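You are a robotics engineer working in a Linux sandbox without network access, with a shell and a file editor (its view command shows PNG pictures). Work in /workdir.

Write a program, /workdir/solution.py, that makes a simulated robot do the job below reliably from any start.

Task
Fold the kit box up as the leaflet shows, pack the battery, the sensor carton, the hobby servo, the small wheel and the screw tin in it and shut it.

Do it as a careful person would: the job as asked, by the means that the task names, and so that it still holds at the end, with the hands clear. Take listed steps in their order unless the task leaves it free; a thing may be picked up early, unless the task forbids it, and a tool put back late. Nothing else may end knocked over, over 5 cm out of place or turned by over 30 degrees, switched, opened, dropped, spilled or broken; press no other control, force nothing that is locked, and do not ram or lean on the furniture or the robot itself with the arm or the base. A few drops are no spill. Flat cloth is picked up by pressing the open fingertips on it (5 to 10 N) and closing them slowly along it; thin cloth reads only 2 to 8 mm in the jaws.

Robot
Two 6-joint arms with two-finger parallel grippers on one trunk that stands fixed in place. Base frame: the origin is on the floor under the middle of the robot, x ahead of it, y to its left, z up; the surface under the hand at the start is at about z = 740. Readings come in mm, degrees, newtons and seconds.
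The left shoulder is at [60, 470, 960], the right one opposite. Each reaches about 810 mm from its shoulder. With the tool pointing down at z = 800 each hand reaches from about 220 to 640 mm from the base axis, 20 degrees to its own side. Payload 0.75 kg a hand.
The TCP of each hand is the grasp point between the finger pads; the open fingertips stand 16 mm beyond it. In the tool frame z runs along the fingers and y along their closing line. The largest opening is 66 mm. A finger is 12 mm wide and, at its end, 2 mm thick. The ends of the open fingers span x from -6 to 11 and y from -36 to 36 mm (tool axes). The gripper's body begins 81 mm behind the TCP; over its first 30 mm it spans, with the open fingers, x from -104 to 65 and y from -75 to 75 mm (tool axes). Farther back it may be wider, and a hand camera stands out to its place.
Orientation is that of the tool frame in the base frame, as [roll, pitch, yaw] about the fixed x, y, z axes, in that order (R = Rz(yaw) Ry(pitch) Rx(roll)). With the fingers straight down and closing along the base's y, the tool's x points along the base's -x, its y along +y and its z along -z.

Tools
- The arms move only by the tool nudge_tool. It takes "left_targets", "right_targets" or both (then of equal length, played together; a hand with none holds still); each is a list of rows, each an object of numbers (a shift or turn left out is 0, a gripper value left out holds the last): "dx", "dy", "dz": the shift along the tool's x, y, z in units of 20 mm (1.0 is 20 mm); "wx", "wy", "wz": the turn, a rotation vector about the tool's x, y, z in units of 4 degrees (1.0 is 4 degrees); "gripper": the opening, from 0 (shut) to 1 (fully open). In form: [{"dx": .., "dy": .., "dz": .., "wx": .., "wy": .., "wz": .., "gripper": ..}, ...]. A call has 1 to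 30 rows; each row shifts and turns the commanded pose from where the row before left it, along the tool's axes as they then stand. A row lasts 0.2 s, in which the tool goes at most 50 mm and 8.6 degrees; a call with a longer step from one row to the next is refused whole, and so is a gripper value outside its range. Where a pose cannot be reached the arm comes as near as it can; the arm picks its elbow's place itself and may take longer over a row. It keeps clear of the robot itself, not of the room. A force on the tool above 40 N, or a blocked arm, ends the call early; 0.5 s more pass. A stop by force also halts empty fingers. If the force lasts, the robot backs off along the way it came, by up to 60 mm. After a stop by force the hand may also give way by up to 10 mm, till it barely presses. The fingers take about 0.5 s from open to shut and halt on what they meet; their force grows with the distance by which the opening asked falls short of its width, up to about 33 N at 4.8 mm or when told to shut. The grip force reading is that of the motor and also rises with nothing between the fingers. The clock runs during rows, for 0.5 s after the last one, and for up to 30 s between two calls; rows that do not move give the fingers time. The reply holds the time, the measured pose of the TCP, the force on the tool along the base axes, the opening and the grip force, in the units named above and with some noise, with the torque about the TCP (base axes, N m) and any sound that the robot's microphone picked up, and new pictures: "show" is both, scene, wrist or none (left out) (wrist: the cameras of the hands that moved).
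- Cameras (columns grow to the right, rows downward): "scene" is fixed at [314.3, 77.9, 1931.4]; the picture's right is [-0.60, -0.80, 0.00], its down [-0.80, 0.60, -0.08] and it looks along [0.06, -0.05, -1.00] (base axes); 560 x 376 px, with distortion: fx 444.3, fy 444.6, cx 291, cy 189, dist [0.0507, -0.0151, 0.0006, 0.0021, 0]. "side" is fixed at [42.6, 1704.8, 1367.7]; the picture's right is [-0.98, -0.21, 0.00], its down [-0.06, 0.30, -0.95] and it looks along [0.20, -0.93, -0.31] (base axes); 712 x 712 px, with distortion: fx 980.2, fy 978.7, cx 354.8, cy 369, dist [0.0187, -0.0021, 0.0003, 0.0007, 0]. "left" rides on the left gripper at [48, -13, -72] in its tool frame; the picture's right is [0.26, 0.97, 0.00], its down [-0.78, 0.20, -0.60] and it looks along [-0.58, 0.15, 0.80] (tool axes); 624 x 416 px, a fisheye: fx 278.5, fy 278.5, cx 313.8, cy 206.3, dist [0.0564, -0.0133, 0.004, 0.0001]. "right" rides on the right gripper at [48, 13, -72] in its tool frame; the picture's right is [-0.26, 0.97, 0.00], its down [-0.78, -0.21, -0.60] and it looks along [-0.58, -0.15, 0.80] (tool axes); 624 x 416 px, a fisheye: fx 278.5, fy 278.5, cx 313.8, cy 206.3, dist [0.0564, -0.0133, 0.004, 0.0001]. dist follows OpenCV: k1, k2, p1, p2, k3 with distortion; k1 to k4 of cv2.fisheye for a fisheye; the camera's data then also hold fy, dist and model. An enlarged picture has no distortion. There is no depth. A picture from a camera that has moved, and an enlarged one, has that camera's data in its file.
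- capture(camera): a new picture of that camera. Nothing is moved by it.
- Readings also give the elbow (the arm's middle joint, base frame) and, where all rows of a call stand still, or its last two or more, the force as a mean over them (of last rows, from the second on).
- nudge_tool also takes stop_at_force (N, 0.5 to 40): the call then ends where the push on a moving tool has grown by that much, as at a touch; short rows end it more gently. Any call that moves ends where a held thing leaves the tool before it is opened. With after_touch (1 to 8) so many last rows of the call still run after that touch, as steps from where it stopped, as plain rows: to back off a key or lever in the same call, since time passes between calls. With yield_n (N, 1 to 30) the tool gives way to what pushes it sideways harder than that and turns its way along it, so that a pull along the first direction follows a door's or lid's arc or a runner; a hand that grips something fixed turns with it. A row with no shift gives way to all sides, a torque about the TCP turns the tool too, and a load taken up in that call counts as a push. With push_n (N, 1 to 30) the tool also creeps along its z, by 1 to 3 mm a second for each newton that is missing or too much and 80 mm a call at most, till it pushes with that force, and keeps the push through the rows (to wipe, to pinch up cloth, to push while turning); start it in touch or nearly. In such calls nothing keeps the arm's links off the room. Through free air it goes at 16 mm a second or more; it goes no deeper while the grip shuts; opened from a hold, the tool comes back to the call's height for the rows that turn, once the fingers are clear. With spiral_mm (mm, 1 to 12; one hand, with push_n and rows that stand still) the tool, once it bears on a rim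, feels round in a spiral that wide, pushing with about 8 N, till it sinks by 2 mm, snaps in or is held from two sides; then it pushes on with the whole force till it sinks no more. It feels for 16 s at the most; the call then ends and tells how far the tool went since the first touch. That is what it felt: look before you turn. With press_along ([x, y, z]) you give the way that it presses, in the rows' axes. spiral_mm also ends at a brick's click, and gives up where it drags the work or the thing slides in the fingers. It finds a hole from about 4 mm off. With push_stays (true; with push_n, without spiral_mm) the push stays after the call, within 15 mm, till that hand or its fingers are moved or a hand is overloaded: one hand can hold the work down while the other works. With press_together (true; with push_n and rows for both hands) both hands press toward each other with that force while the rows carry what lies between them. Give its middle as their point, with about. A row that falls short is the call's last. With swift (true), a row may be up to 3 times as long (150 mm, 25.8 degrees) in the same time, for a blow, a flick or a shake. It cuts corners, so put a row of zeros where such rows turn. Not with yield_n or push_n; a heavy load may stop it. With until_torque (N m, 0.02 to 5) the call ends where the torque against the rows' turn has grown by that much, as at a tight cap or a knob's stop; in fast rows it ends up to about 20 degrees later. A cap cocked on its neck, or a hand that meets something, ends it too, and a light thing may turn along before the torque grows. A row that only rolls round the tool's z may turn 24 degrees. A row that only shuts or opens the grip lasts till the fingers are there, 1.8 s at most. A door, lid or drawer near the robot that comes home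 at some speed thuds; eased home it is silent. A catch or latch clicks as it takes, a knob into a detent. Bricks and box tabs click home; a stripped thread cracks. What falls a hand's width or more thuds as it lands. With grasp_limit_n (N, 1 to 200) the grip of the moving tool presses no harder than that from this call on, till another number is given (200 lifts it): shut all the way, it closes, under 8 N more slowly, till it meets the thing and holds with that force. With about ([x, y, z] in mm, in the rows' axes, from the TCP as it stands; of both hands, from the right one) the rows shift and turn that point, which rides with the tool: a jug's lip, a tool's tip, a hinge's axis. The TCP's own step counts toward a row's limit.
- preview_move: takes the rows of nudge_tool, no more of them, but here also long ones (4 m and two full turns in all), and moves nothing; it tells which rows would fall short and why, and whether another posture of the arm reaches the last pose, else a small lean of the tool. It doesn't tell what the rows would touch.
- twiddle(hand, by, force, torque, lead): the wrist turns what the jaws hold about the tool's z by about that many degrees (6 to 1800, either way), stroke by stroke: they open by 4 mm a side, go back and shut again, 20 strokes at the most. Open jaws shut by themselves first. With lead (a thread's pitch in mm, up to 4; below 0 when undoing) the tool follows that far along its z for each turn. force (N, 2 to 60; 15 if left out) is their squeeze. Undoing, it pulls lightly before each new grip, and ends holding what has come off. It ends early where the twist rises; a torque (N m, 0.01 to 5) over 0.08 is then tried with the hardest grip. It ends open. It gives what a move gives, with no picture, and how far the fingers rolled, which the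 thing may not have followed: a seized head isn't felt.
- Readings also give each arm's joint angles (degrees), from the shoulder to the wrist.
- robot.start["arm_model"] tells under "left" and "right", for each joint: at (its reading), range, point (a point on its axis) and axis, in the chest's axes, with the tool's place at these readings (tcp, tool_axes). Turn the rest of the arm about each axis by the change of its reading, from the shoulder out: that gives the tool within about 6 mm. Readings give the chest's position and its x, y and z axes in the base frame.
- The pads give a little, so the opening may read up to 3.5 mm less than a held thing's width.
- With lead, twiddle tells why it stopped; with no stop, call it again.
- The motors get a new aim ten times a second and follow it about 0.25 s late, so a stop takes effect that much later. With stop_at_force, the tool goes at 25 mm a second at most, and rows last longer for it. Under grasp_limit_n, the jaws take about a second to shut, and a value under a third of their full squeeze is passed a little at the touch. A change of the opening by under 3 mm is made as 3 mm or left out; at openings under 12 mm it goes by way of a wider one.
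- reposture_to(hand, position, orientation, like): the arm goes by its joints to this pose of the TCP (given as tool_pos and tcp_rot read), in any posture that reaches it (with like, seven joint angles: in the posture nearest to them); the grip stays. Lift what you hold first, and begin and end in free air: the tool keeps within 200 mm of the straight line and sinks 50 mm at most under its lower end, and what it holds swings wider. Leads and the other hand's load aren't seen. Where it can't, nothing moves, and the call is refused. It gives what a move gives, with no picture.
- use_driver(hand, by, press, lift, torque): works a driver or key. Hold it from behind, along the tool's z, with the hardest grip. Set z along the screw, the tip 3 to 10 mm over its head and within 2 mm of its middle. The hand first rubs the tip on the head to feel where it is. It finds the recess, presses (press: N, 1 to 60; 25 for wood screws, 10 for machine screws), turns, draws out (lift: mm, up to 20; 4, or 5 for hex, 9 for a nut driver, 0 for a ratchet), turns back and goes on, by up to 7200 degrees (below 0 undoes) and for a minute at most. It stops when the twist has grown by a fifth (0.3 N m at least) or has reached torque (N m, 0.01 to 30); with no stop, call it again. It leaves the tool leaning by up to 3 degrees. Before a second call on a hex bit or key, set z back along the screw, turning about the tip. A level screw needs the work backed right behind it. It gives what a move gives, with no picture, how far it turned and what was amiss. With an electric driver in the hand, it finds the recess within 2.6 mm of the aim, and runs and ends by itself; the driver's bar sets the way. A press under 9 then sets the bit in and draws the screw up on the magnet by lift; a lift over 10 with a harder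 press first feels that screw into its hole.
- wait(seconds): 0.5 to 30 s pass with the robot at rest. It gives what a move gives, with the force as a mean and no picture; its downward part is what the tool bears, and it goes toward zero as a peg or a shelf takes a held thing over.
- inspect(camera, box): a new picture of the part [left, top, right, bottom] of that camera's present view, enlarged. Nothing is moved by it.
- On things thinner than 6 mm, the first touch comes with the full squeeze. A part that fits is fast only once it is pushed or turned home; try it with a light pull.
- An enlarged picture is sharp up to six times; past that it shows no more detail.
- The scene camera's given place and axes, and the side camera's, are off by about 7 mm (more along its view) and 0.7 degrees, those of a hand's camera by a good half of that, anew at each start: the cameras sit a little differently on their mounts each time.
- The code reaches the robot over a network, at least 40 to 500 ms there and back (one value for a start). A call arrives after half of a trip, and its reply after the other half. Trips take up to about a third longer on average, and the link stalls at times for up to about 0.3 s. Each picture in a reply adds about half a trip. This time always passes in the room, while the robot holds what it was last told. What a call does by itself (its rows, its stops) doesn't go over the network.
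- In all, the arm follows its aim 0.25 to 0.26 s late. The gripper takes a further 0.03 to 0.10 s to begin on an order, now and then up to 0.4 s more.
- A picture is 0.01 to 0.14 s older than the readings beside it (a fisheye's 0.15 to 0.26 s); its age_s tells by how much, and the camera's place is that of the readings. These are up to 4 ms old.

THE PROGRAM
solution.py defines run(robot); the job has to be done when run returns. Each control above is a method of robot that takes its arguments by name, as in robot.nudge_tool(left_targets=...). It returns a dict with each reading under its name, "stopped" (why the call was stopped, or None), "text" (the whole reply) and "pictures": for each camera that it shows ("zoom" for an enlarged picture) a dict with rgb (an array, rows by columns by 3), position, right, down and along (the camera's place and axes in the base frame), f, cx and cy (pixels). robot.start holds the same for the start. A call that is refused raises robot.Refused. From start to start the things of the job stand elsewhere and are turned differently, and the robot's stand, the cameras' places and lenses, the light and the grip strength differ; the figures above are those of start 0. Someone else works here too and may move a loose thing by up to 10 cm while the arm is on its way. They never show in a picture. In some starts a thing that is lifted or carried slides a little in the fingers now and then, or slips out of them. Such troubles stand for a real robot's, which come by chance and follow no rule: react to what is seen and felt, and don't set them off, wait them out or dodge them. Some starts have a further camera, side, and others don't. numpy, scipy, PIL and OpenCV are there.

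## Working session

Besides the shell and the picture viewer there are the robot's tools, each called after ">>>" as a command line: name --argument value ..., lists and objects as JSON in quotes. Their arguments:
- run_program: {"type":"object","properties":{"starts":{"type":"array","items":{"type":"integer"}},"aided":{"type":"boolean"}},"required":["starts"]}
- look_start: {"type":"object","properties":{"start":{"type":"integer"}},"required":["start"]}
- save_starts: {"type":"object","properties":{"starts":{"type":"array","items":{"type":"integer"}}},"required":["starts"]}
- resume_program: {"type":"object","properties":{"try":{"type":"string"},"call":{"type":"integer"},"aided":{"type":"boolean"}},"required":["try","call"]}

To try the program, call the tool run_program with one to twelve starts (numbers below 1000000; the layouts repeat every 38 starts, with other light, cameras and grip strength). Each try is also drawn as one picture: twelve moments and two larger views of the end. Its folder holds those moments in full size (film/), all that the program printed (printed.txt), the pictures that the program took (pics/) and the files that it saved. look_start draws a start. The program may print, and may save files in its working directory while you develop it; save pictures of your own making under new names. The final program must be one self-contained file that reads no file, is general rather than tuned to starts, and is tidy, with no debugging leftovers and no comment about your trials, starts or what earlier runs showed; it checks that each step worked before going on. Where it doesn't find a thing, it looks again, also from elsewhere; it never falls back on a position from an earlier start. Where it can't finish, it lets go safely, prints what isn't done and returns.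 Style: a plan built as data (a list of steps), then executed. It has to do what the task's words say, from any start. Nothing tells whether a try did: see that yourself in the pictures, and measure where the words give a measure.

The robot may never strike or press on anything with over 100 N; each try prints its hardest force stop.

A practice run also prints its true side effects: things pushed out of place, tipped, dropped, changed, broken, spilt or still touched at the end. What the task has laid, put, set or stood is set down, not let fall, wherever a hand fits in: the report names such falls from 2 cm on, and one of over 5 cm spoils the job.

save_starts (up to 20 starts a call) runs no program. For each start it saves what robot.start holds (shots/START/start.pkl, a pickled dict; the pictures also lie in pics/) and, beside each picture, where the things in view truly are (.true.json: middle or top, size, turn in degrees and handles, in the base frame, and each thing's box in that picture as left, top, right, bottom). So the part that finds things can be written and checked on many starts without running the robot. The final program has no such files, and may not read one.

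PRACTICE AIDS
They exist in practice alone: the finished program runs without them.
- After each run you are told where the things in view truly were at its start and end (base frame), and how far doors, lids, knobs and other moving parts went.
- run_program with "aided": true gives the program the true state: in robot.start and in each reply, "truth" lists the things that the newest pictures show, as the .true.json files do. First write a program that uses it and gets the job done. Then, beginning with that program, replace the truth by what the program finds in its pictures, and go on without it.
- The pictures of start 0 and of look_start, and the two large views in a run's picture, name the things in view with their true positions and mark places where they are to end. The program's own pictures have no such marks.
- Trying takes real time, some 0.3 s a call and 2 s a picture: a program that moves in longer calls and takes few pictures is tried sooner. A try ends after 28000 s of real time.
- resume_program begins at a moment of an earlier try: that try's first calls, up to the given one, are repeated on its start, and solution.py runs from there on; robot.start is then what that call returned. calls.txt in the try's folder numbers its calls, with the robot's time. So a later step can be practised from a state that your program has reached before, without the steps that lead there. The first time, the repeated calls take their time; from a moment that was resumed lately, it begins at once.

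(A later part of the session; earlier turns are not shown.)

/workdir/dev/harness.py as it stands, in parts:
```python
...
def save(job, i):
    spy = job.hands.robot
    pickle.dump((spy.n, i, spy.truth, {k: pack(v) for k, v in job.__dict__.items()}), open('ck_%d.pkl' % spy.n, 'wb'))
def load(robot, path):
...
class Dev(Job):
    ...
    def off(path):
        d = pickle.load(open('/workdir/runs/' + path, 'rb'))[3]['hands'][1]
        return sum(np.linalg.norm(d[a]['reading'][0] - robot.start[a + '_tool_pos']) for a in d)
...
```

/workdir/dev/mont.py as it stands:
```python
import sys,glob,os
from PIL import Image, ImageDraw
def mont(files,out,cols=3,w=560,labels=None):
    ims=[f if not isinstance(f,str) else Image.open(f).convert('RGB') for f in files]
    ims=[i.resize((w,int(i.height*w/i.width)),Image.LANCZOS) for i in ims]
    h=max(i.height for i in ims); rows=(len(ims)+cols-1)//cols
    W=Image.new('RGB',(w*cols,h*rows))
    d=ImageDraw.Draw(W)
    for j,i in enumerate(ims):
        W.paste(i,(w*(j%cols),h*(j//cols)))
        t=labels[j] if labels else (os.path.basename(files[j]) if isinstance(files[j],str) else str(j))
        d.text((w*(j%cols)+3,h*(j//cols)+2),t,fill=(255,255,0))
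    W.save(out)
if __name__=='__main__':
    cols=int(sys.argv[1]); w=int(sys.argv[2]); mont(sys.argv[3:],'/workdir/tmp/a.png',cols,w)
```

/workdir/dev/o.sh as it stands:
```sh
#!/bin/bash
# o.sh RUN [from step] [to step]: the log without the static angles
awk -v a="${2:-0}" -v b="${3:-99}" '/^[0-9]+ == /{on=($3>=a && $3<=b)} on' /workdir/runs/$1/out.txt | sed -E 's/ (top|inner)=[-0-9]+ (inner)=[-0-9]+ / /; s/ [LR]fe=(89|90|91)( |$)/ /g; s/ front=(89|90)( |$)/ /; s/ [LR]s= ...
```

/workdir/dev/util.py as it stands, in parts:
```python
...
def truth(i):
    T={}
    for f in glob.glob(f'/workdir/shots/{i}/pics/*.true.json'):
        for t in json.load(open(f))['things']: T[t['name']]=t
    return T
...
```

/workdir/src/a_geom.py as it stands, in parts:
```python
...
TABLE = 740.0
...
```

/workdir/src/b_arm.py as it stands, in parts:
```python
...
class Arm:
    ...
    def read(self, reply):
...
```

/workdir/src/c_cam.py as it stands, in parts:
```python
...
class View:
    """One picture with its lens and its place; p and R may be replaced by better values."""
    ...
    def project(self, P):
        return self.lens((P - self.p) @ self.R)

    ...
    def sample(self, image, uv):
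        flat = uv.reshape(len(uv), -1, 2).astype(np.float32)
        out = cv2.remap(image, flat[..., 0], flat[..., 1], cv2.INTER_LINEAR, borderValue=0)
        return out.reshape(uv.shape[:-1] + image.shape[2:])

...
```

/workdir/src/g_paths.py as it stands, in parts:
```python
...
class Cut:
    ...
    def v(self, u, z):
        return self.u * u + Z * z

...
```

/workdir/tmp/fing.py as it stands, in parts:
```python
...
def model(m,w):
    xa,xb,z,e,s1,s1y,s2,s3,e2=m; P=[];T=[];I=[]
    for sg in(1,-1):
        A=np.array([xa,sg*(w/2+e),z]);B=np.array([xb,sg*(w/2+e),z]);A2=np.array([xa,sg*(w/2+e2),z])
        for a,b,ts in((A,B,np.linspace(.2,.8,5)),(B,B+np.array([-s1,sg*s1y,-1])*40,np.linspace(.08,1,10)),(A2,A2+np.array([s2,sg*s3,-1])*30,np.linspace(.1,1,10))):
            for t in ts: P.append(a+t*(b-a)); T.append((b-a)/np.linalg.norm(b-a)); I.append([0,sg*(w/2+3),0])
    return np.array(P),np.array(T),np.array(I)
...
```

```bash
cd /workdir && cat src/e_track.py; python3 dev/sum.py 069; dev/o.sh 069_start1 17 22
```

```text
def panel_rims():
    """Points along every panel's outline, flat: panel's number, place, outward direction, whether it is a cut."""
    index, P, N = [], [], []
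    for i, (name, panel) in enumerate(PANELS.items()):
        for outline in [panel[3]] + (SLOTS if name == 'floor' else []):
            p, n = edge_points(outline)
            index, P, N = index + [i] * len(p), P + list(p), N + list(n)
    P, N = np.array(P), np.array(N)
    cut = ~np.any([in_outline(p[3], P + .5 * N) for p in PANELS.values()], 0)
    cut |= np.any([in_outline(o, P + .5 * N) for o in SLOTS], 0)
    return np.array(index), np.c_[P, np.full(len(P), CARD / 2)], np.c_[N, np.zeros(len(N))], cut


RIM_PANEL, RIM_AT, RIM_AWAY, RIM_CUT = panel_rims()


def placed(box):
    """Turn and shift of every panel in the base frame."""
    R, t = map(np.array, zip(*box.frames().values()))
    return box.R @ R, box.point(t)


def first_hit(frames, eye, rays):
    """How far each ray goes before it meets card, and how squarely that face looks up."""
    best, up = np.full(len(rays), np.inf), np.zeros(len(rays))
    for R, t, panel in zip(*frames, PANELS.values()):
        o, d = (eye - t) @ R, rays @ R
        with np.errstate(divide='ignore', invalid='ignore'):
            far = np.nan_to_num((CARD / 2 - o[2]) / d[:, 2], posinf=-1, neginf=-1)
        hit = (far > 0) & (far < best) & in_outline(panel[3], o[:2] + d[:, :2] * far[:, None])
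        best[hit], up[hit] = far[hit], R[2, 2] * np.sign(o[2] - CARD / 2)
    return best, up


def visible_rims(view, box, among=None):
    """The rim points that should show: numbers, flat places, pixels, normals, and the colour that falls there."""
    frames = placed(box)
    k = np.arange(len(RIM_AT)) if among is None else np.flatnonzero(among[RIM_PANEL])
    R, t = frames[0][RIM_PANEL[k]], frames[1][RIM_PANEL[k]]
    mid, away = np.einsum('nij,nj->ni', R, RIM_AT[k]) + t, np.einsum('nij,nj->ni', R, RIM_AWAY[k])
    facing = (unit(view.p - mid) * R[:, :, 2]).sum(1)
    half = np.sign(facing)[:, None] * CARD / 2
    u, n = view.across(mid + half * R[:, :, 2], np.cross(away, R[:, :, 2]), away)
    keep = view.inside(u) & (np.abs(facing) > .12) & (unit(mid - view.p) @ view.R[:, 2] > .2)
    if not keep.any():
        return None
    k, R, mid, facing, half, u, n = (a[keep] for a in (k, R, mid, facing, half, u, n))
    far, lit = np.linalg.norm(mid - view.p, axis=1), R[:, 2, 2] * np.sign(facing) > .5
    cut_face = (((view.project(mid - half * R[:, :, 2]) - u) * n).sum(1) * RIM_CUT[k]).clip(0)
    clear = first_hit(frames, view.p, view.rays(u - 3 * n))[0] > far - 3 - 2 / np.abs(facing) - far * .015
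    behind, up = first_hit(frames, view.p, view.rays(u + (2.5 + cut_face)[:, None] * n))
    table = np.isinf(behind)
    shows = table | np.where(lit, cut_face > 1.2, RIM_CUT[k] & (up > .8))
    good = clear & shows & (view.sample(view.hidden, u) < .5)
    if not good.any():
        return None
    outer = ~lit & (cut_face > 0)
    flat = RIM_AT[k] + np.where(outer[:, None], -half, half) * Z
    colour = np.where(lit[:, None], X, np.where(table[:, None], X - Z, -X))
    return [a[good] for a in (k, flat, u + (outer * cut_face)[:, None] * n, n, colour)]


def colour_edges(view, u, n, colour, reach):
    """Looks across each point for the nearest strong fall of its colour."""
    s = np.arange(-reach - 3, reach + 3.1, .5)
    uv = u[:, None] + s[None, :, None] * n[:, None]
    rgb, hidden = view.sample(view.rgb, uv), view.sample(view.hidden, uv)
    signal, level = (rgb * colour[:, None]).sum(2), (rgb[..., 0] + rgb[..., 2]) / 2
    i, k = np.arange(6, len(s) - 6), np.arange(len(u))
    before, step, after = (signal[:, i - 2 + d] - signal[:, i + 2 + d] for d in (-1, 0, 1))
    share = step / (level[:, i] + 15)
    good = (share > .11) & (step >= before) & (step >= after) & (hidden[:, i] < .5) & view.inside(uv[:, i])
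    score = np.where(good, np.log(share.clip(.01, .3)) - np.abs(s[i]) / reach, -9)
    j = score.argmax(1)
    a, b, c = before[k, j], step[k, j], after[k, j]
    off = s[i[j]] + .25 * (c - a) / np.maximum(2 * b - a - c, 1e-3)
    return score[k, j] > -9, u + off[:, None] * n


def carried_by(name):
    """Which panels turn with this crease."""
    def hangs(panel):
        return panel == name or panel != 'floor' and hangs(PANELS[panel][0])
    return np.array([hangs(panel) for panel in PANELS])


def scan(box, view, folds):
    """Folds the box in that of these ways which the picture bears out best; returns its score."""
    scores, among = [], np.any([carried_by(name) for name in folds[0]], 0)
    for fold in folds:
        box.fold.update(fold)
        rims = visible_rims(view, box, among)
        met = colour_edges(view, *rims[2:], 3.5)[0] if rims else np.zeros(0)
        scores.append(1.5 * met.sum() - .5 * len(met))
    box.fold.update(folds[np.argmax(scores)])
    return max(scores)


def track(box, view, creases=(), reaches=(24, 14, 8, 4, 2.5)):
    """Fits the box's place and these creases to a picture; returns the share of rim met, across or along the box."""
    at0, fold0, p0, R0 = box.at.copy(), [box.fold[c] for c in creases], view.p, view.R
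    spread = np.r_[20, 20, 5, .5, .5, .5, .2, .2, .2, np.full(len(creases), 20)]
    x = np.zeros(len(spread))

    def edges(x):
        box.at, view.p, view.R = at0 + x[:3], p0 + x[3:6], rot(x[6:9]) @ R0
        box.fold.update(zip(creases, fold0 + x[9:]))
        R, t = (a[RIM_PANEL[k]] for a in placed(box))
        return ((view.project(np.einsum('nij,nj->ni', R, flat) + t) - u) * n).sum(1)

    for reach in reaches:
        rims = visible_rims(view, box)
        if not rims:
            return 0
        k, flat, guess, n, colour = rims
        good, u = colour_edges(view, guess, n, colour, reach)
        x = least_squares(lambda x: np.r_[edges(x)[good] / max(.7, reach / 5), 3 * x / spread], x,
                          loss='cauchy', x_scale=np.minimum(spread, 1), max_nfev=8).x
        met = good & (np.abs(edges(x)) < 2)
    across = np.abs(RIM_AWAY[k, 0]) > .7
    return min((met[kind].sum() + 3) / (kind.sum() + 6) for kind in (across, ~across))
069_start1 2@12: . . 3@17: 1 12 20 95 4@35: 1 4 19 96 5@50: -42 87 6@56: -39 93 8@64: -1/1 15/-0 46/15 9@74: 46/14 heard: click, click 10@80: -41 92 11@88: -39 91 12@93: . . 13@98: -1 14 24 95 14@111: 0 15 27 97 15@125: 9(0!) 18 ERR[6 0 -1] 65 16@134: . . . 18@154: ERR[38 3 -6] miss[-22 -7 18] 19@163: SHARE0.34 <<171 TROUBLE the box is not where it was ['pack', 'carry', 'slot_now', 'look', 'look']>> SHARE0.51 SHARE0.40 <<185 TROUBLE the box is not where it was ['pack', 'carry', 'slot_now', 'look', 'look']>> SHARE0.51 SHARE0.47 <<199 TROUBLE the box is not where it was ['pack', 'carry', 'slot_now', 'look', 'look']>> ERR[-6 3 0] SHARE0.54 ERR[-6 3 0] SHARE0.40 <<213 TROUBLE the box is not where it was ['pack', 'carry', 'slot_now', 'look', 'look']>> <<215 GAVE UP pack the hobby servo>>
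069_start2 2@44: . . 3@50: 2 13 miss[-5 -1 -23] <<60 TROUBLE stopped in row 25 (left hand): the force on the tool passed its limit at 45 N (the readings are from after the stop); the commanded pose is>> 22 96 4@74: 1 12 22 95 5@89: -41 89 6@95: -42 89 8@104: 1/-1 15/-0 46/13 9@114: 46/13 heard: click, click 10@120: -42 <<124 TROUBLE the right arm cannot reach [540. -67. 822.] ['fold_ear', 'move', 'move', 'move', 'stations']>> -41 <<133 TROUBLE the right arm cannot reach [537. -67. 822.] ['fold_ear', 'move', 'move', 'move', 'stations']>> -41 <<142 TROUBLE the right arm cannot reach [536. -67. 822.] ['fold_ear', 'move', 'move', 'move', 'stations']>> -41 <<151 TROUBLE the right arm cannot reach [536. -67. 822.] ['fold_ear', 'move', 'move', 'move', 'stations']>> <<154 GAVE UP fold in the far back ear>>
069_start20 2@28: . . . 3@37: 2 14 22 95 4@55: 1 17 96 5@67: -43 89 6@73: -39 93 8@81: 0/0 18/-0 46/15 9@91: 45/15 heard: click, click 10@97: -42 90 11@105: -39 94 12@110: . . 13@115: -1 16 miss[-6  0 -24] <<123 TROUBLE stopped in row 24 (right hand): the force on the tool passed its limit at 46 N (the readings are from after the stop); the commanded pose >> 25 97 101 14@137: -5(0!) 14 23 100 15@151: 3 16 miss[ 2 -3 -24] <<159 TROUBLE stopped in row 25 (right hand): the force on the tool passed its limit at 44 N (the readings are from after the stop); the commanded pose >> 23 68 16@171: . . . 22@227: 0 6 89/86 DONE t=880
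069_start3 2@12: . . . 3@21: 2 15 miss[-5 -1 -23] <<31 TROUBLE stopped in row 25 (left hand): the force on the tool passed its limit at 46 N (the readings are from after the stop); the commanded pose is>> 24 95 4@45: 2 16 25 96 5@60: -43 89 6@66: -39 90 8@75: -2/1 15/0 45/13 9@85: 45/13 heard: click, click 10@91: -43 <<95 TROUBLE the right arm cannot reach [535. -62. 822.] ['fold_ear', 'move', 'move', 'move', 'stations']>> -43 <<104 TROUBLE the right arm cannot reach [532. -62. 822.] ['fold_ear', 'move', 'move', 'move', 'stations']>> -43 <<113 TROUBLE the right arm cannot reach [532. -62. 822.] ['fold_ear', 'move', 'move', 'move', 'stations']>> -43 <<122 TROUBLE the right arm cannot reach [532. -61. 822.] ['fold_ear', 'move', 'move', 'move', 'stations']>> <<125 GAVE UP fold in the far back ear>>
069_start36 1@12: <<16 TROUBLE a finger came down on the battery ['clear', 'grasp']>> <<25 TROUBLE a finger came down on the battery ['clear', 'grasp']>> <<34 TROUBLE a finger came down on the battery ['clear', 'grasp']>> <<43 TROUBLE a finger came down on the battery ['clear', 'grasp']>> <<45 GAVE UP make room around the blank>>
069_start6 2@28: . . 3@33: 2 14 22 95 4@51: 0 14 24 95 5@66: -42 89 6@72: -39 90 8@81: 0/-0 13/2 46/13 9@91: 45/13 heard: click, click 10@101: -41 <<104 TROUBLE the right arm cannot reach [534. -43. 822.] ['fold_ear', 'move', 'move', 'move', 'stations']>> -41 <<113 TROUBLE the right arm cannot reach [533. -43. 822.] ['fold_ear', 'move', 'move', 'move', 'stations']>> -41 <<122 TROUBLE the right arm cannot reach [533. -43. 822.] ['fold_ear', 'move', 'move', 'move', 'stations']>> -41 <<131 TROUBLE the right arm cannot reach [532. -43. 822.] ['fold_ear', 'move', 'move', 'move', 'stations']>> <<134 GAVE UP fold in the far back ear>>
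143 == 17 pack the battery t=507
145 look l [380.1 20.2 177.5] err [-3.9 -0.8 -1.5] share 0.76/1 | 
146 look r [378.1 17.9 177.7] err [-5.9 -3.1 -1.3] share 0.80/1 | 
147 item battery [312. 473. 99.] 0.84 true [309.0, 475.0, 749.0] -81.0
150 miss [1.5 1. 1.1] l [86 -452 6] F[1 0 1] w36 | r [1 295 149] F[-2 -1 -1] w66
152 look r [378.5 19.5 177.8] err [-5.5 -1.5 -1.2] share 0.71/1 | 
153 miss [1.4 -1. -1.3] l [31 3 5] F[2 -3 5] w36 | r [3 297 150] F[0 0 -1] w66
154 == 18 pack the sensor carton t=541
155 look r [376.6 17.9 177.6] err [-7.4 -3.1 -1.4] share 0.76/1 | 
156 item sensor carton [578. 314. 171.] 0.87 true [578.0, 318.0, 750.0] 172.0
159 miss [1. 1.5 0.2] l [-188 -305 5] F[-1 0 3] w42 | r [-3 294 152] F[1 1 0] w66
161 look r [374.6 11.9 177.4] err [33.6 2.9 -6.6] share 0.65/5 | 
162 miss [-21.7 -7. 18.3] l [-58 -49 25] F[-2 -4 20] w43 | r [-6 289 152] F[1 0 0] w66
163 == 19 pack the hobby servo t=562
164 look r [322.5 1.1 184.9] err [-4.5 -0.9 -1.1] share 0.55/5 | 
165 item hobby servo [339. 387. 339.] 0.84 true [338.0, 389.0, 750.0] -110.0
168 miss [0.5 0.1 1.9] l [-43 -387 6] F[-1 0 2] w39 | r [-12 289 149] F[-1 -1 -1] w65
170 look r [322.5 1.1 184.9] err [-4.5 -0.9 -1.1] share 0.34/5 | 
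171 TROUBLE the box is not where it was ['pack', 'carry', 'slot_now', 'look', 'look']
171 at l [-42 -387 7] F[-1 0 1] w39 | r [-12 289 149] F[-1 -1 -1] w66
172 peek trouble flap=68 Rbe=90 Rw=96 Lbe=90 Lw=101
178 look r [317.9 4.2 185.4] err [-9.1 2.2 -0.6] share 0.51/5 | 
179 item hobby servo [339. 386.5 339. ] 0.84 true [338.0, 388.0, 750.0] -110.0
182 miss [0. -1. -0.9] l [-51 -384 4] F[-2 0 0] w39 | r [5 296 151] F[1 0 0] w66
184 look r [317.9 4.2 185.4] err [-9.1 2.2 -0.6] share 0.40/5 | 
185 TROUBLE the box is not where it was ['pack', 'carry', 'slot_now', 'look', 'look']
185 at l [-51 -384 3] F[-1 0 2] w39 | r [4 295 151] F[0 0 0] w66
186 peek trouble flap=68 Rbe=90 Rw=96 Lbe=90 Lw=101
192 look r [321.2 4.4 185.4] err [-5.8 2.4 -0.6] share 0.51/5 | 
193 item hobby servo [340.3 387.2 339. ] 0.84 true [338.0, 389.0, 750.0] -110.0
196 miss [0.2 -0.2 -0.1] l [-48 -384 4] F[0 1 3] w39 | r [5 300 150] F[1 0 0] w66
198 look r [321.2 4.4 185.4] err [-5.8 2.4 -0.6] share 0.47/5 | 
199 TROUBLE the box is not where it was ['pack', 'carry', 'slot_now', 'look', 'look']
199 at l [-47 -385 4] F[0 0 1] w39 | r [5 300 150] F[0 1 0] w66
200 peek trouble flap=68 Rbe=90 Rw=96 Lbe=90 Lw=101
206 look r [317.5 4.2 185.4] err [-9.5 2.2 -0.6] share 0.54/5 | 
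207 item hobby servo [339.6 388.2 340.5] 0.84 true [338.0, 390.0, 750.0] -110.0
210 miss [0.5 -0.7 -0.2] l [-51 -386 4] F[2 0 4] w39 | r [2 300 153] F[1 0 0] w66
212 look r [317.5 4.2 185.4] err [-9.5 2.2 -0.6] share 0.40/5 | 
213 TROUBLE the box is not where it was ['pack', 'carry', 'slot_now', 'look', 'look']
213 at l [-50 -386 4] F[0 0 1] w39 | r [2 299 153] F[1 0 -1] w66
214 peek trouble flap=68 Rbe=90 Rw=96 Lbe=90 Lw=101
215 GAVE UP pack the hobby servo
```

```bash
cd /workdir && ls runs/069_start1 | head -30; ls runs/069_start1/film; python3 - <<'E'
import json
for l in open('/workdir/runs/069_start1/log.jsonl'):
    d=json.loads(l)
    if 150<=d['n']<=165:
        T={t['name']:t for t in d.get('truth',[])}
        print(d['n'],d['call'],d.get('clock'),d.get('left_tool_pos'),d.get('left_tcp_rot'),d.get('left_force'),d.get('stopped'),d.get('heard'))
        for k in T:
            if not k.startswith('kit box '): print('     ',k,T[k].get('centre'),T[k].get('yaw'),T[k].get('size'))
E
python3 - <<'E'
import sys; sys.path.insert(0,'/workdir/dev'); import util
for i in range(38):
    T=util.truth(i)
    print(i, [(k,v.get('centre'),v.get('yaw'),v.get('size')) for k,v in T.items() if not k.startswith('kit box') and k not in ('battery','sensor carton','hobby servo','small wheel','screw tin')])
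E
```

```text
calls.txt
ck_0.pkl
ck_111.pkl
ck_12.pkl
ck_125.pkl
ck_134.pkl
ck_143.pkl
ck_154.pkl
ck_163.pkl
ck_17.pkl
ck_35.pkl
ck_50.pkl
ck_56.pkl
ck_61.pkl
ck_64.pkl
ck_74.pkl
ck_80.pkl
ck_88.pkl
ck_93.pkl
ck_98.pkl
film
film.png
fixed.pkl
log.jsonl
o013.jpg
o017.jpg
o019.jpg
o025.jpg
o029.jpg
o035.jpg
00_0s.png
01_23s.png
02_51s.png
03_95s.png
04_132s.png
05_180s.png
06_226s.png
07_294s.png
08_366s.png
09_521s.png
10_626s.png
11_699s.png
150 nudge_tool 529.0 [306.3, 471.5, 761.4] [-179.9, 0.4, 99.2] [-1.8, -0.4, 1.3] None None
151 nudge_tool 535.0 [352.9, 15.6, 834.6] [-178.6, -1.2, 176.8] [-2.1, 3.5, -1.2] None None
152 capture None None None None None None
      kit box [384.0, 21.0, 741.0] 179.0 [183.0, 193.0, 3.0]
      battery [349.0, 13.0, 826.0] -2.0 [70.0, 37.0, 19.0]
      sensor carton [578.0, 318.0, 750.0] 172.0 [60.0, 44.0, 21.0]
      hobby servo [338.0, 389.0, 750.0] -110.0 [54.0, 44.0, 20.0]
      small wheel [364.0, -425.0, 750.0] -38.0 [54.0, 54.0, 20.0]
      screw tin [546.0, -292.0, 750.0] 117.0 [48.0, 48.0, 20.0]
153 nudge_tool 538.1 [354.0, 19.7, 761.4] [-179.2, -1.1, 177.5] [-1.6, 2.6, 4.9] None None
154 nudge_tool 541.1 [355.0, 17.0, 851.1] [-178.9, -0.7, 177.1] [0.8, -0.2, -1.8] None None
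155 nudge_tool 542.0 [355.1, 17.0, 851.6] [-178.9, -0.7, 177.1] [0.6, 0.0, -3.0] None None
      kit box [384.0, 21.0, 741.0] 179.0 [183.0, 193.0, 3.0]
      battery [349.0, 17.0, 752.0] -1.0 [70.0, 37.0, 19.0]
      sensor carton [578.0, 318.0, 750.0] 172.0 [60.0, 44.0, 21.0]
      hobby servo [338.0, 389.0, 750.0] -110.0 [54.0, 44.0, 20.0]
      small wheel [364.0, -425.0, 750.0] -38.0 [54.0, 54.0, 20.0]
      screw tin [546.0, -292.0, 750.0] 117.0 [48.0, 48.0, 20.0]
156 nudge_tool 545.5 [580.9, 315.8, 868.8] [-178.5, 0.4, 162.4] [-4.5, 1.9, -0.8] None None
      kit box [384.0, 21.0, 741.0] 179.0 [183.0, 193.0, 3.0]
      battery [349.0, 17.0, 752.0] -1.0 [70.0, 37.0, 19.0]
      sensor carton [578.0, 318.0, 750.0] 172.0 [60.0, 44.0, 21.0]
      hobby servo [338.0, 389.0, 750.0] -110.0 [54.0, 44.0, 20.0]
      small wheel [364.0, -425.0, 750.0] -38.0 [54.0, 54.0, 20.0]
      screw tin [546.0, -292.0, 750.0] 117.0 [48.0, 48.0, 20.0]
      parts bin [700.0, 470.0, 802.0] -94.0 [150.0, 235.0, 125.0]
157 nudge_tool 547.0 [582.6, 316.7, 824.2] [-178.7, 0.2, 170.2] [-0.8, 0.7, 0.4] None None
      kit box [384.0, 21.0, 741.0] 179.0 [183.0, 193.0, 3.0]
      battery [349.0, 17.0, 752.0] -1.0 [70.0, 37.0, 19.0]
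      sensor carton [578.0, 318.0, 750.0] 172.0 [60.0, 44.0, 21.0]
      hobby servo [338.0, 389.0, 750.0] -110.0 [54.0, 44.0, 20.0]
      small wheel [364.0, -425.0, 750.0] -38.0 [54.0, 54.0, 20.0]
      screw tin [546.0, -292.0, 750.0] 117.0 [48.0, 48.0, 20.0]
      parts bin [700.0, 470.0, 802.0] -94.0 [150.0, 235.0, 125.0]
158 nudge_tool 549.1 [581.5, 317.6, 762.7] [-178.6, 0.0, 172.0] [0.4, -0.9, 0.5] None None
159 nudge_tool 550.9 [581.2, 318.2, 761.1] [-178.8, 0.1, 171.7] [1.0, -0.5, 4.1] None None
160 nudge_tool 555.3 [426.7, 62.2, 835.6] [-179.4, 1.1, 88.9] [-1.6, 3.6, 0.6] None None
161 capture None None None None None None
      kit box [341.0, 9.0, 741.0] -176.0 [183.0, 193.0, 3.0]
      battery [310.0, 3.0, 752.0] 4.0 [70.0, 37.0, 19.0]
      sensor carton [426.0, 63.0, 827.0] 90.0 [60.0, 44.0, 21.0]
      hobby servo [338.0, 389.0, 750.0] -110.0 [54.0, 44.0, 20.0]
      small wheel [364.0, -425.0, 750.0] -38.0 [54.0, 54.0, 20.0]
      screw tin [529.0, -369.0, 750.0] 85.0 [48.0, 48.0, 20.0]
162 nudge_tool 559.0 [437.4, 57.9, 781.1] [179.1, 2.5, 90.2] [2.1, 3.5, 19.8] None None
163 nudge_tool 562.2 [414.8, 48.3, 850.5] [-179.1, 1.4, 86.7] [0.7, 0.3, -0.8] None None
164 nudge_tool 563.2 [415.2, 48.0, 851.4] [-179.1, 1.5, 86.7] [-0.8, -0.8, -1.7] None None
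      kit box [327.0, 2.0, 741.0] -174.0 [183.0, 193.0, 3.0]
      battery [382.0, 4.0, 752.0] 6.0 [70.0, 37.0, 19.0]
      sensor carton [400.0, 51.0, 775.0] 93.0 [60.0, 44.0, 21.0]
      hobby servo [338.0, 389.0, 750.0] -110.0 [54.0, 44.0, 20.0]
      small wheel [364.0, -425.0, 750.0] -38.0 [54.0, 54.0, 20.0]
      screw tin [529.0, -369.0, 750.0] 85.0 [48.0, 48.0, 20.0]
165 nudge_tool 567.6 [339.3, 385.1, 863.8] [-178.9, 0.1, 162.6] [3.4, -0.6, -0.3] None None
      kit box [327.0, 2.0, 741.0] -174.0 [183.0, 193.0, 3.0]
      battery [382.0, 4.0, 752.0] 6.0 [70.0, 37.0, 19.0]
      sensor carton [400.0, 51.0, 775.0] 93.0 [60.0, 44.0, 21.0]
      hobby servo [338.0, 389.0, 750.0] -110.0 [54.0, 44.0, 20.0]
      small wheel [364.0, -425.0, 750.0] -38.0 [54.0, 54.0, 20.0]
      screw tin [529.0, -369.0, 750.0] 85.0 [48.0, 48.0, 20.0]
      leaflet [511.0, -192.0, 855.0] -54.0 [420.0, 193.0, 265.0]
0 []
1 []
2 []
3 []
4 []
5 []
6 []
7 []
8 []
9 []
10 []
11 []
12 []
13 []
14 []
15 []
16 []
17 []
18 []
19 []
20 []
21 []
22 []
23 []
24 []
25 []
26 []
27 []
28 []
29 []
30 []
31 []
32 []
33 []
34 []
35 []
36 []
37 []
```

```bash
cd /workdir && python3 - <<'E'
import json,glob
for run in sorted(glob.glob('/workdir/runs/069*')):
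  last={}
  for l in open(run+'/log.jsonl'):
    d=json.loads(l)
    for t in d.get('truth',[]):
        k=t['name']
        if k in ('leaflet','parts bin','screw tin') or not (k.startswith('kit box') or k in ('battery','sensor carton','hobby servo','small wheel')):
            v=(t.get('centre'),t.get('yaw'),t.get('size'))
            if last.get(k)!=v: print(run[-8:],d['n'],d['tag'],k,v); last[k]=v
E
python3 dev/mont.py 2 700 runs/069_start1/film/00_0s.png runs/069_start1/film/09_521s.png runs/069_start1/film/10_626s.png runs/069_start1/o161.jpg
```

```text
9_start1 3 find the blank and the things screw tin ([546.0, -292.0, 750.0], 117.0, [48.0, 48.0, 20.0])
9_start1 36 fold up the far side leaflet ([640.0, 39.0, 873.0], -89.0, [420.0, 193.0, 265.0])
9_start1 156 pack the sensor carton parts bin ([700.0, 470.0, 802.0], -94.0, [150.0, 235.0, 125.0])
9_start1 161 pack the sensor carton screw tin ([529.0, -369.0, 750.0], 85.0, [48.0, 48.0, 20.0])
9_start1 165 pack the hobby servo leaflet ([511.0, -192.0, 855.0], -54.0, [420.0, 193.0, 265.0])
9_start1 172 pack the hobby servo leaflet ([501.0, -192.0, 800.0], -63.0, [420.0, 193.0, 265.0])
9_start2 3 find the blank and the things screw tin ([374.0, -395.0, 750.0], 94.0, [48.0, 48.0, 20.0])
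9_start2 21 make room around the blank parts bin ([750.0, 420.0, 802.0], -94.0, [150.0, 235.0, 125.0])
9_start2 45 slide the blank between the hands screw tin ([377.0, -459.0, 750.0], 94.0, [48.0, 48.0, 20.0])
_start20 3 find the blank and the things screw tin ([432.0, -332.0, 750.0], -88.0, [48.0, 48.0, 20.0])
_start20 29 slide the blank between the hands screw tin ([432.0, -389.0, 750.0], -88.0, [48.0, 48.0, 20.0])
_start20 193 pack the sensor carton parts bin ([750.0, 520.0, 802.0], -94.0, [150.0, 235.0, 125.0])
_start20 193 pack the sensor carton leaflet ([721.0, 190.0, 873.0], -86.0, [420.0, 193.0, 265.0])
_start20 225 pack the screw tin screw tin ([353.0, -41.0, 824.0], -41.0, [48.0, 48.0, 20.0])
_start20 228 shut the lid screw tin ([353.0, -41.0, 753.0], -41.0, [48.0, 48.0, 20.0])
_start20 235 shut the lid screw tin ([354.0, -41.0, 753.0], -41.0, [48.0, 48.0, 20.0])
_start20 246 shut the lid screw tin ([355.0, -40.0, 753.0], -39.0, [48.0, 48.0, 20.0])
9_start3 3 find the blank and the things screw tin ([426.0, -387.0, 750.0], -74.0, [48.0, 48.0, 20.0])
_start36 3 find the blank and the things screw tin ([364.0, -365.0, 750.0], 83.0, [48.0, 48.0, 20.0])
_start36 13 make room around the blank parts bin ([700.0, 420.0, 802.0], -94.0, [150.0, 235.0, 125.0])
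_start36 40 make room around the blank parts bin ([701.0, 420.0, 802.0], -94.0, [150.0, 235.0, 125.0])
9_start6 3 find the blank and the things screw tin ([451.0, -281.0, 750.0], 73.0, [48.0, 48.0, 20.0])
9_start6 21 make room around the blank duct tape ([740.0, -310.0, 764.0], -80.0, [115.0, 115.0, 48.0])
9_start6 29 slide the blank between the hands screw tin ([514.0, -356.0, 750.0], 73.0, [48.0, 48.0, 20.0])
9_start6 52 fold up the far side leaflet ([685.0, 162.0, 873.0], -77.0, [420.0, 193.0, 265.0])
```

View /workdir/tmp/a.png

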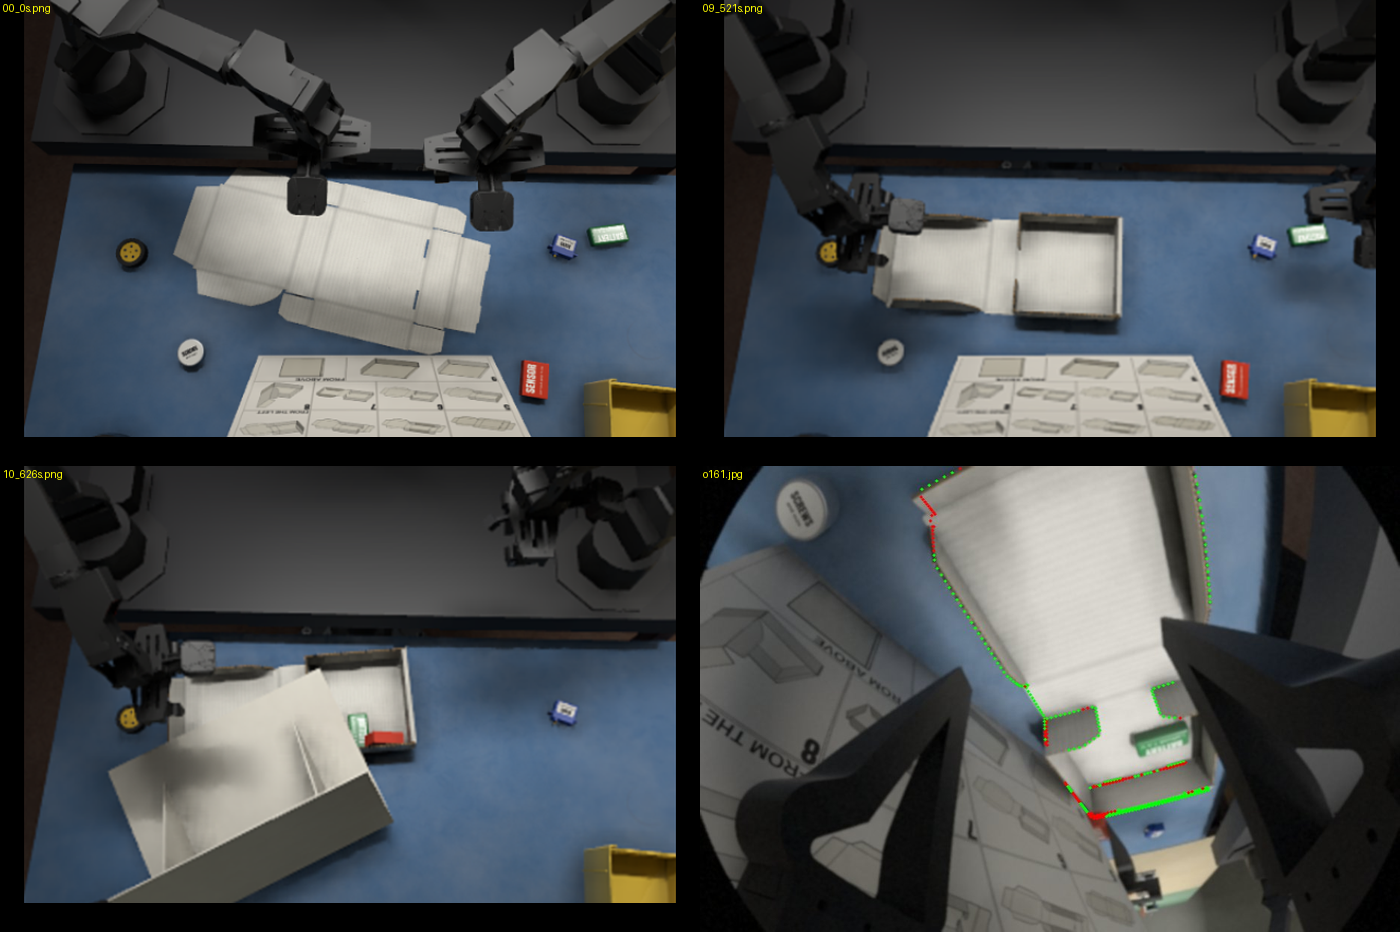

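```bash
cd /workdir
cat dev/util.py; ls shots/1 shots/1/pics; python3 - <<'E'
import sys; sys.path.insert(0,'/workdir/dev'); import util, numpy as np
for i in range(38):
    T=util.truth(i); s=''
    for k in ('battery','sensor carton','hobby servo','small wheel','screw tin'):
        c=T[k]['centre']; r=np.hypot(c[0]-60,abs(c[1])-470)
        s+=' %s(%d,%d,%d) r%d'%(k.split()[-1][:3],c[0],c[1],T[k]['yaw'],r) if c[0]>500 or r>540 else ''
    print(i,T['kit box']['centre'][:2],T['kit box']['yaw'],s)
E
```

```text
import json,numpy as np,cv2,glob,pickle,os
from PIL import Image
np.set_printoptions(precision=1,suppress=True,linewidth=200)
def load(f):
    f=f.replace('.png','')
    p=json.load(open(f+'.json'))
    p={k:(np.array(v,float) if isinstance(v,list) else v) for k,v in p.items()}
    p['rgb']=np.array(Image.open(f+'.png').convert('RGB')); return p
def truth(i):
    T={}
    for f in glob.glob(f'/workdir/shots/{i}/pics/*.true.json'):
        for t in json.load(open(f))['things']: T[t['name']]=t
    return T
def last(): return sorted(glob.glob('/workdir/runs/*'),key=lambda s:int(os.path.basename(s).split('_')[0]))[-1]
shots/1:
pics
start.pkl

shots/1/pics:
000_left.json
000_left.png
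000_left.true.json
000_right.json
000_right.png
000_right.true.json
000_scene.json
000_scene.png
000_scene.true.json
000_side.json
000_side.png
000_side.true.json
0 [410.0, 48.0] 179.0  bat(540,304,128) r507
1 [373.0, 34.0] 168.0  car(578,318,172) r539 tin(546,-292,117) r517
2 [428.0, 11.0] -176.0 
3 [486.0, 12.0] -167.0  car(636,255,59) r614 ser(553,316,107) r516 whe(549,-454,15) r489
4 [440.0, 23.0] -165.0  car(635,277,82) r606 ser(522,360,-159) r474
5 [346.0, 77.0] 158.0 
6 [407.0, 153.0] -166.0 
7 [349.0, 122.0] 161.0  car(585,357,173) r537 whe(549,-320,83) r511 tin(580,-233,5) r571
8 [391.0, 44.0] 177.0  bat(597,263,139) r575 tin(580,-333,-153) r537
9 [416.0, 80.0] -166.0 
10 [367.0, 125.0] -168.0  car(520,355,-51) r474
11 [385.0, 176.0] 178.0  bat(512,483,173) r452
12 [378.0, 51.0] 166.0  tin(537,-496,-31) r477
13 [359.0, 54.0] 164.0  bat(633,260,-89) r610 ser(515,286,-164) r490
14 [380.0, -32.0] -175.0  car(538,208,71) r545
15 [362.0, 133.0] 177.0  ser(510,344,99) r467 tin(597,-202,-105) r600
16 [474.0, -54.0] 4.0  car(593,356,-173) r545 tin(615,-302,-137) r579
17 [425.0, 171.0] 173.0  ser(578,409,-4) r521 tin(559,-276,-140) r535
18 [379.0, 17.0] 164.0  bat(686,201,162) r681
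19 [434.0, 55.0] -167.0  bat(542,333,9) r501 car(643,337,87) r597 tin(588,-351,170) r541
20 [426.0, 135.0] 150.0  car(550,409,84) r493
21 [330.0, 4.0] -176.0 
22 [429.0, 70.0] 171.0  car(641,297,-13) r606 ser(608,443,-3) r548 tin(604,-312,-126) r566
23 [388.0, -22.0] 158.0 
24 [407.0, 127.0] -176.0  car(660,325,65) r617 tin(567,-302,149) r534
25 [354.0, 150.0] -178.0 
26 [471.0, 142.0] 168.0  ser(558,435,84) r499 whe(562,-297,-73) r530
27 [493.0, 69.0] 161.0  car(642,329,12) r598 whe(506,-363,-92) r458 tin(607,-431,15) r548
28 [410.0, 100.0] 157.0  bat(602,284,41) r573
29 [427.0, 59.0] -175.0  car(601,319,172) r561 ser(730,236,-24) r709
30 [467.0, 163.0] 173.0  tin(532,-266,-24) r514
31 [329.0, 48.0] 166.0 
32 [373.0, 77.0] 150.0  car(504,413,-152) r447
33 [370.0, -22.0] 177.0  bat(520,248,104) r510 tin(626,-257,76) r604
34 [427.0, 87.0] 174.0  tin(645,-208,30) r640
35 [489.0, 211.0] 160.0  bat(596,436,-86) r537 car(555,569,-85) r504
36 [427.0, -110.0] 27.0  bat(519,293,-134) r491
37 [394.0, -15.0] 145.0 
```

```bash
cd /workdir && cat > tmp/plans.py <<'E'
exec(open('/workdir/dev/off.py').read())
from PIL import Image, ImageDraw
tiles=[]
for i in [int(a) for a in sys.argv[1:]]:
    st=pickle.load(open(f'/workdir/shots/{i}/start.pkl','rb')); v=View(st['pictures']['scene'])
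    xs,ys=np.arange(1000,100,-3.),np.arange(750,-750,-3.)
    g=np.stack(np.broadcast_arrays(xs[:,None],ys[None],TABLE),-1)
    im=Image.fromarray((255*(v.sample(v.rgb,v.project(g))/255)**.7).astype('u1')); d=ImageDraw.Draw(im)
    for x in (400,500,600,700): d.line([(0,(1000-x)/3),(12,(1000-x)/3)],fill='yellow'); d.text((14,(1000-x)/3-5),str(x),fill='yellow')
    d.text((230,280),str(i),fill='yellow'); tiles.append(im)
W,H=tiles[0].size; out=Image.new('RGB',(W*4,H*((len(tiles)+3)//4)))
for k,t in enumerate(tiles): out.paste(t,((k%4)*W,(k//4)*H))
out.save('/workdir/tmp/a.png')
E
python3 tmp/plans.py 0 1 2 3 4 5 6 7 8 9 10 11 12 13 14 15 16 17 18 19
```

```text
(no output)
```

View /workdir/tmp/a.png

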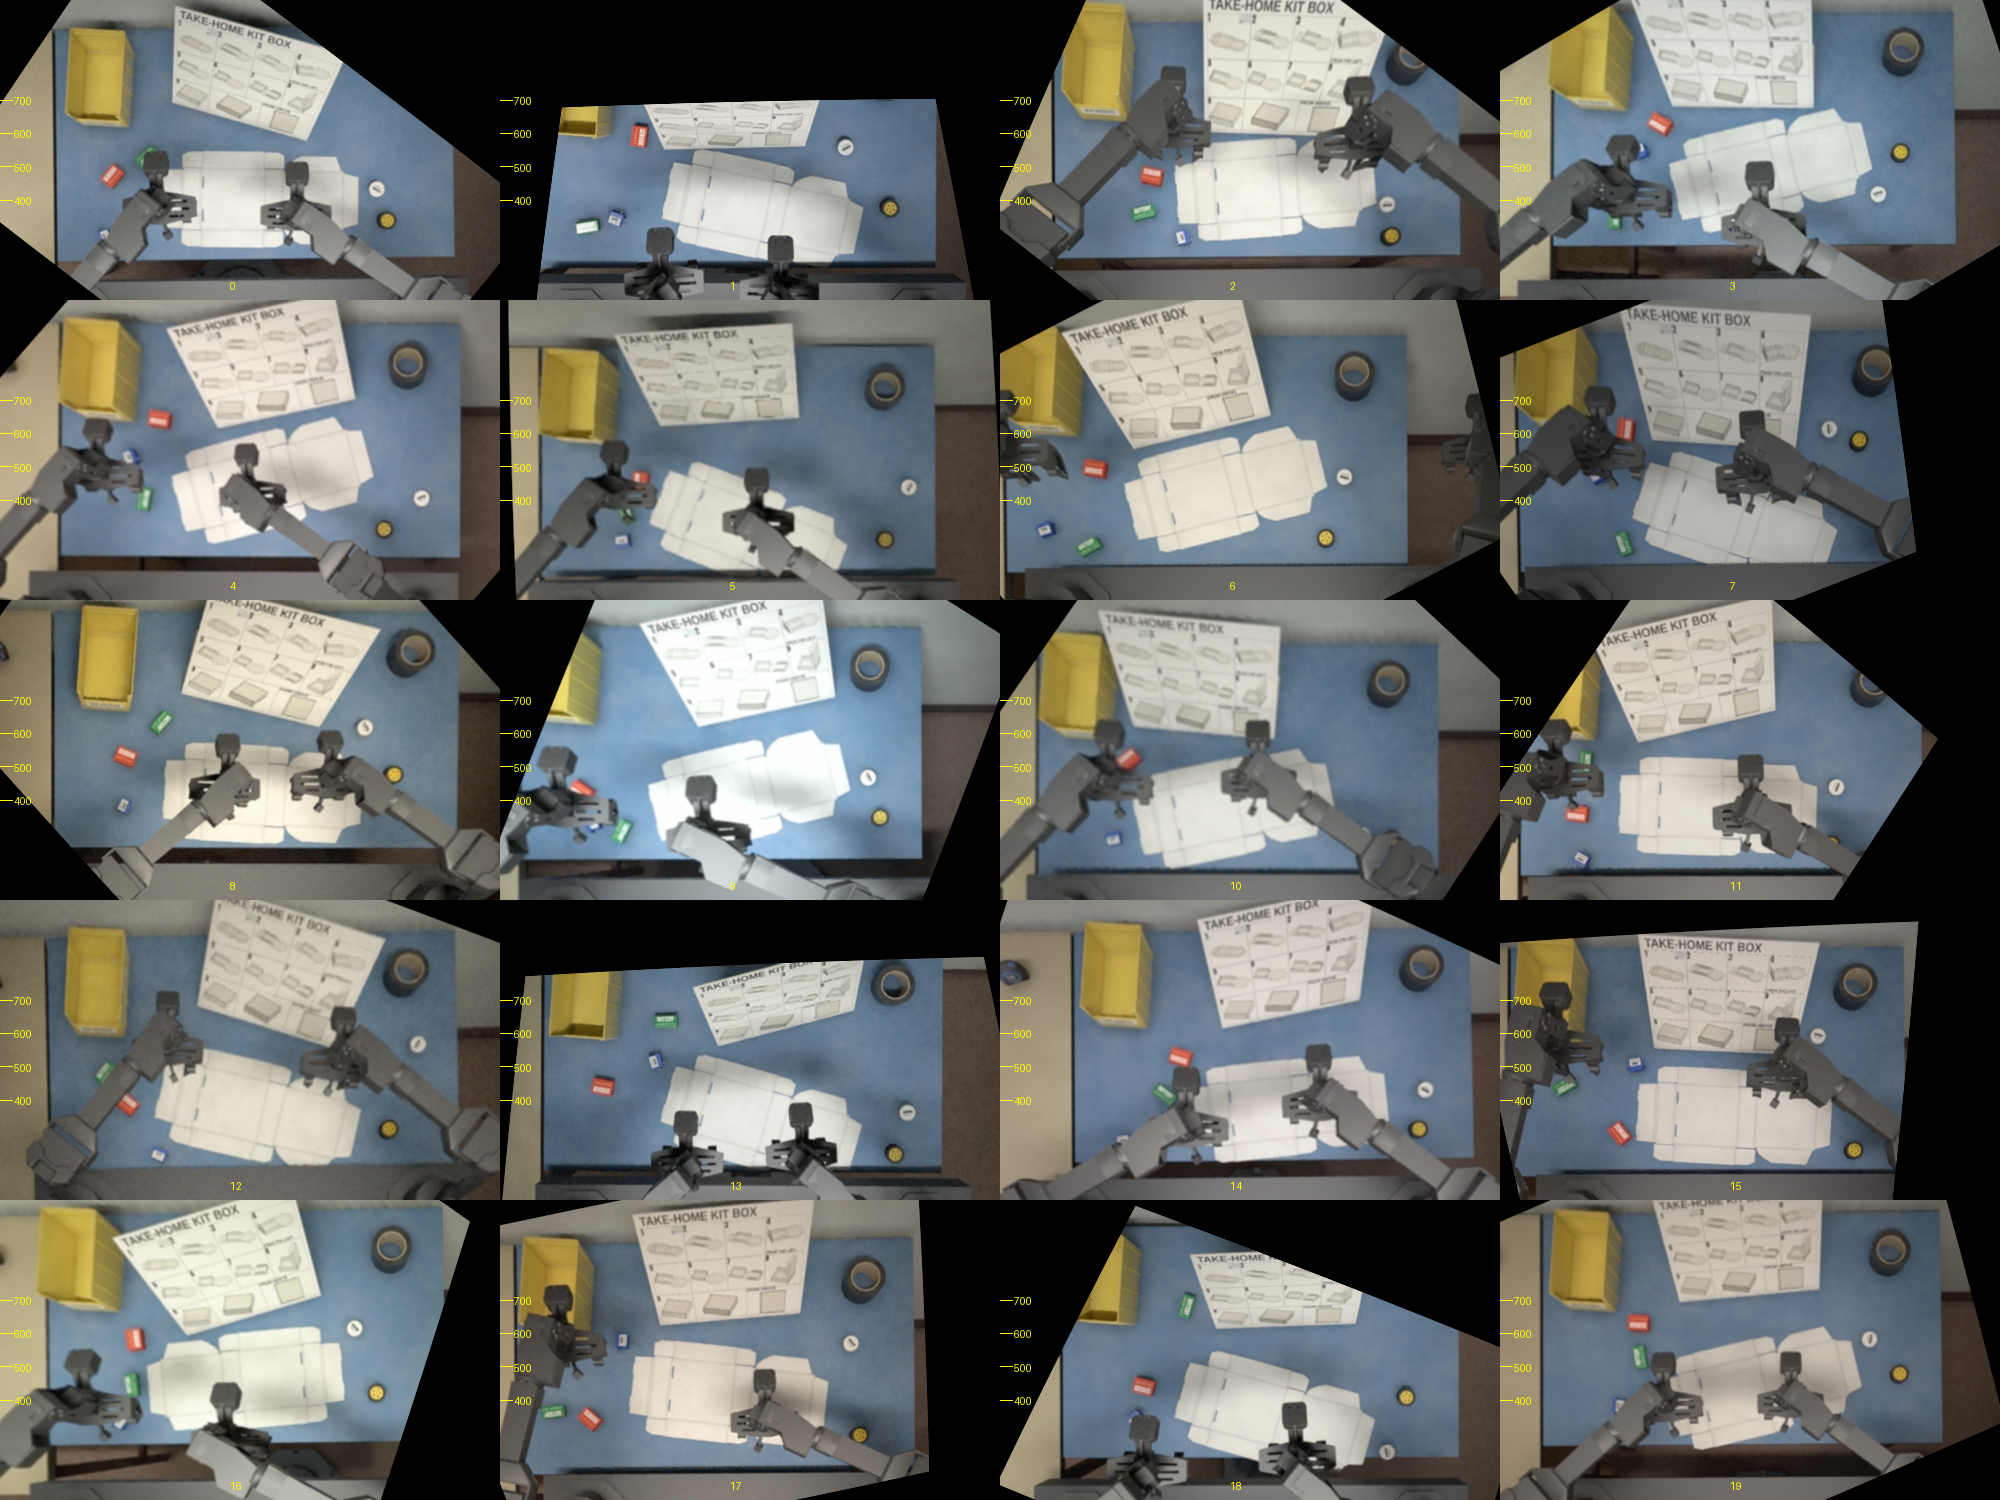

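```bash
cd /workdir && python3 tmp/plans.py $(seq 20 37)
```

```text
(no output)
```

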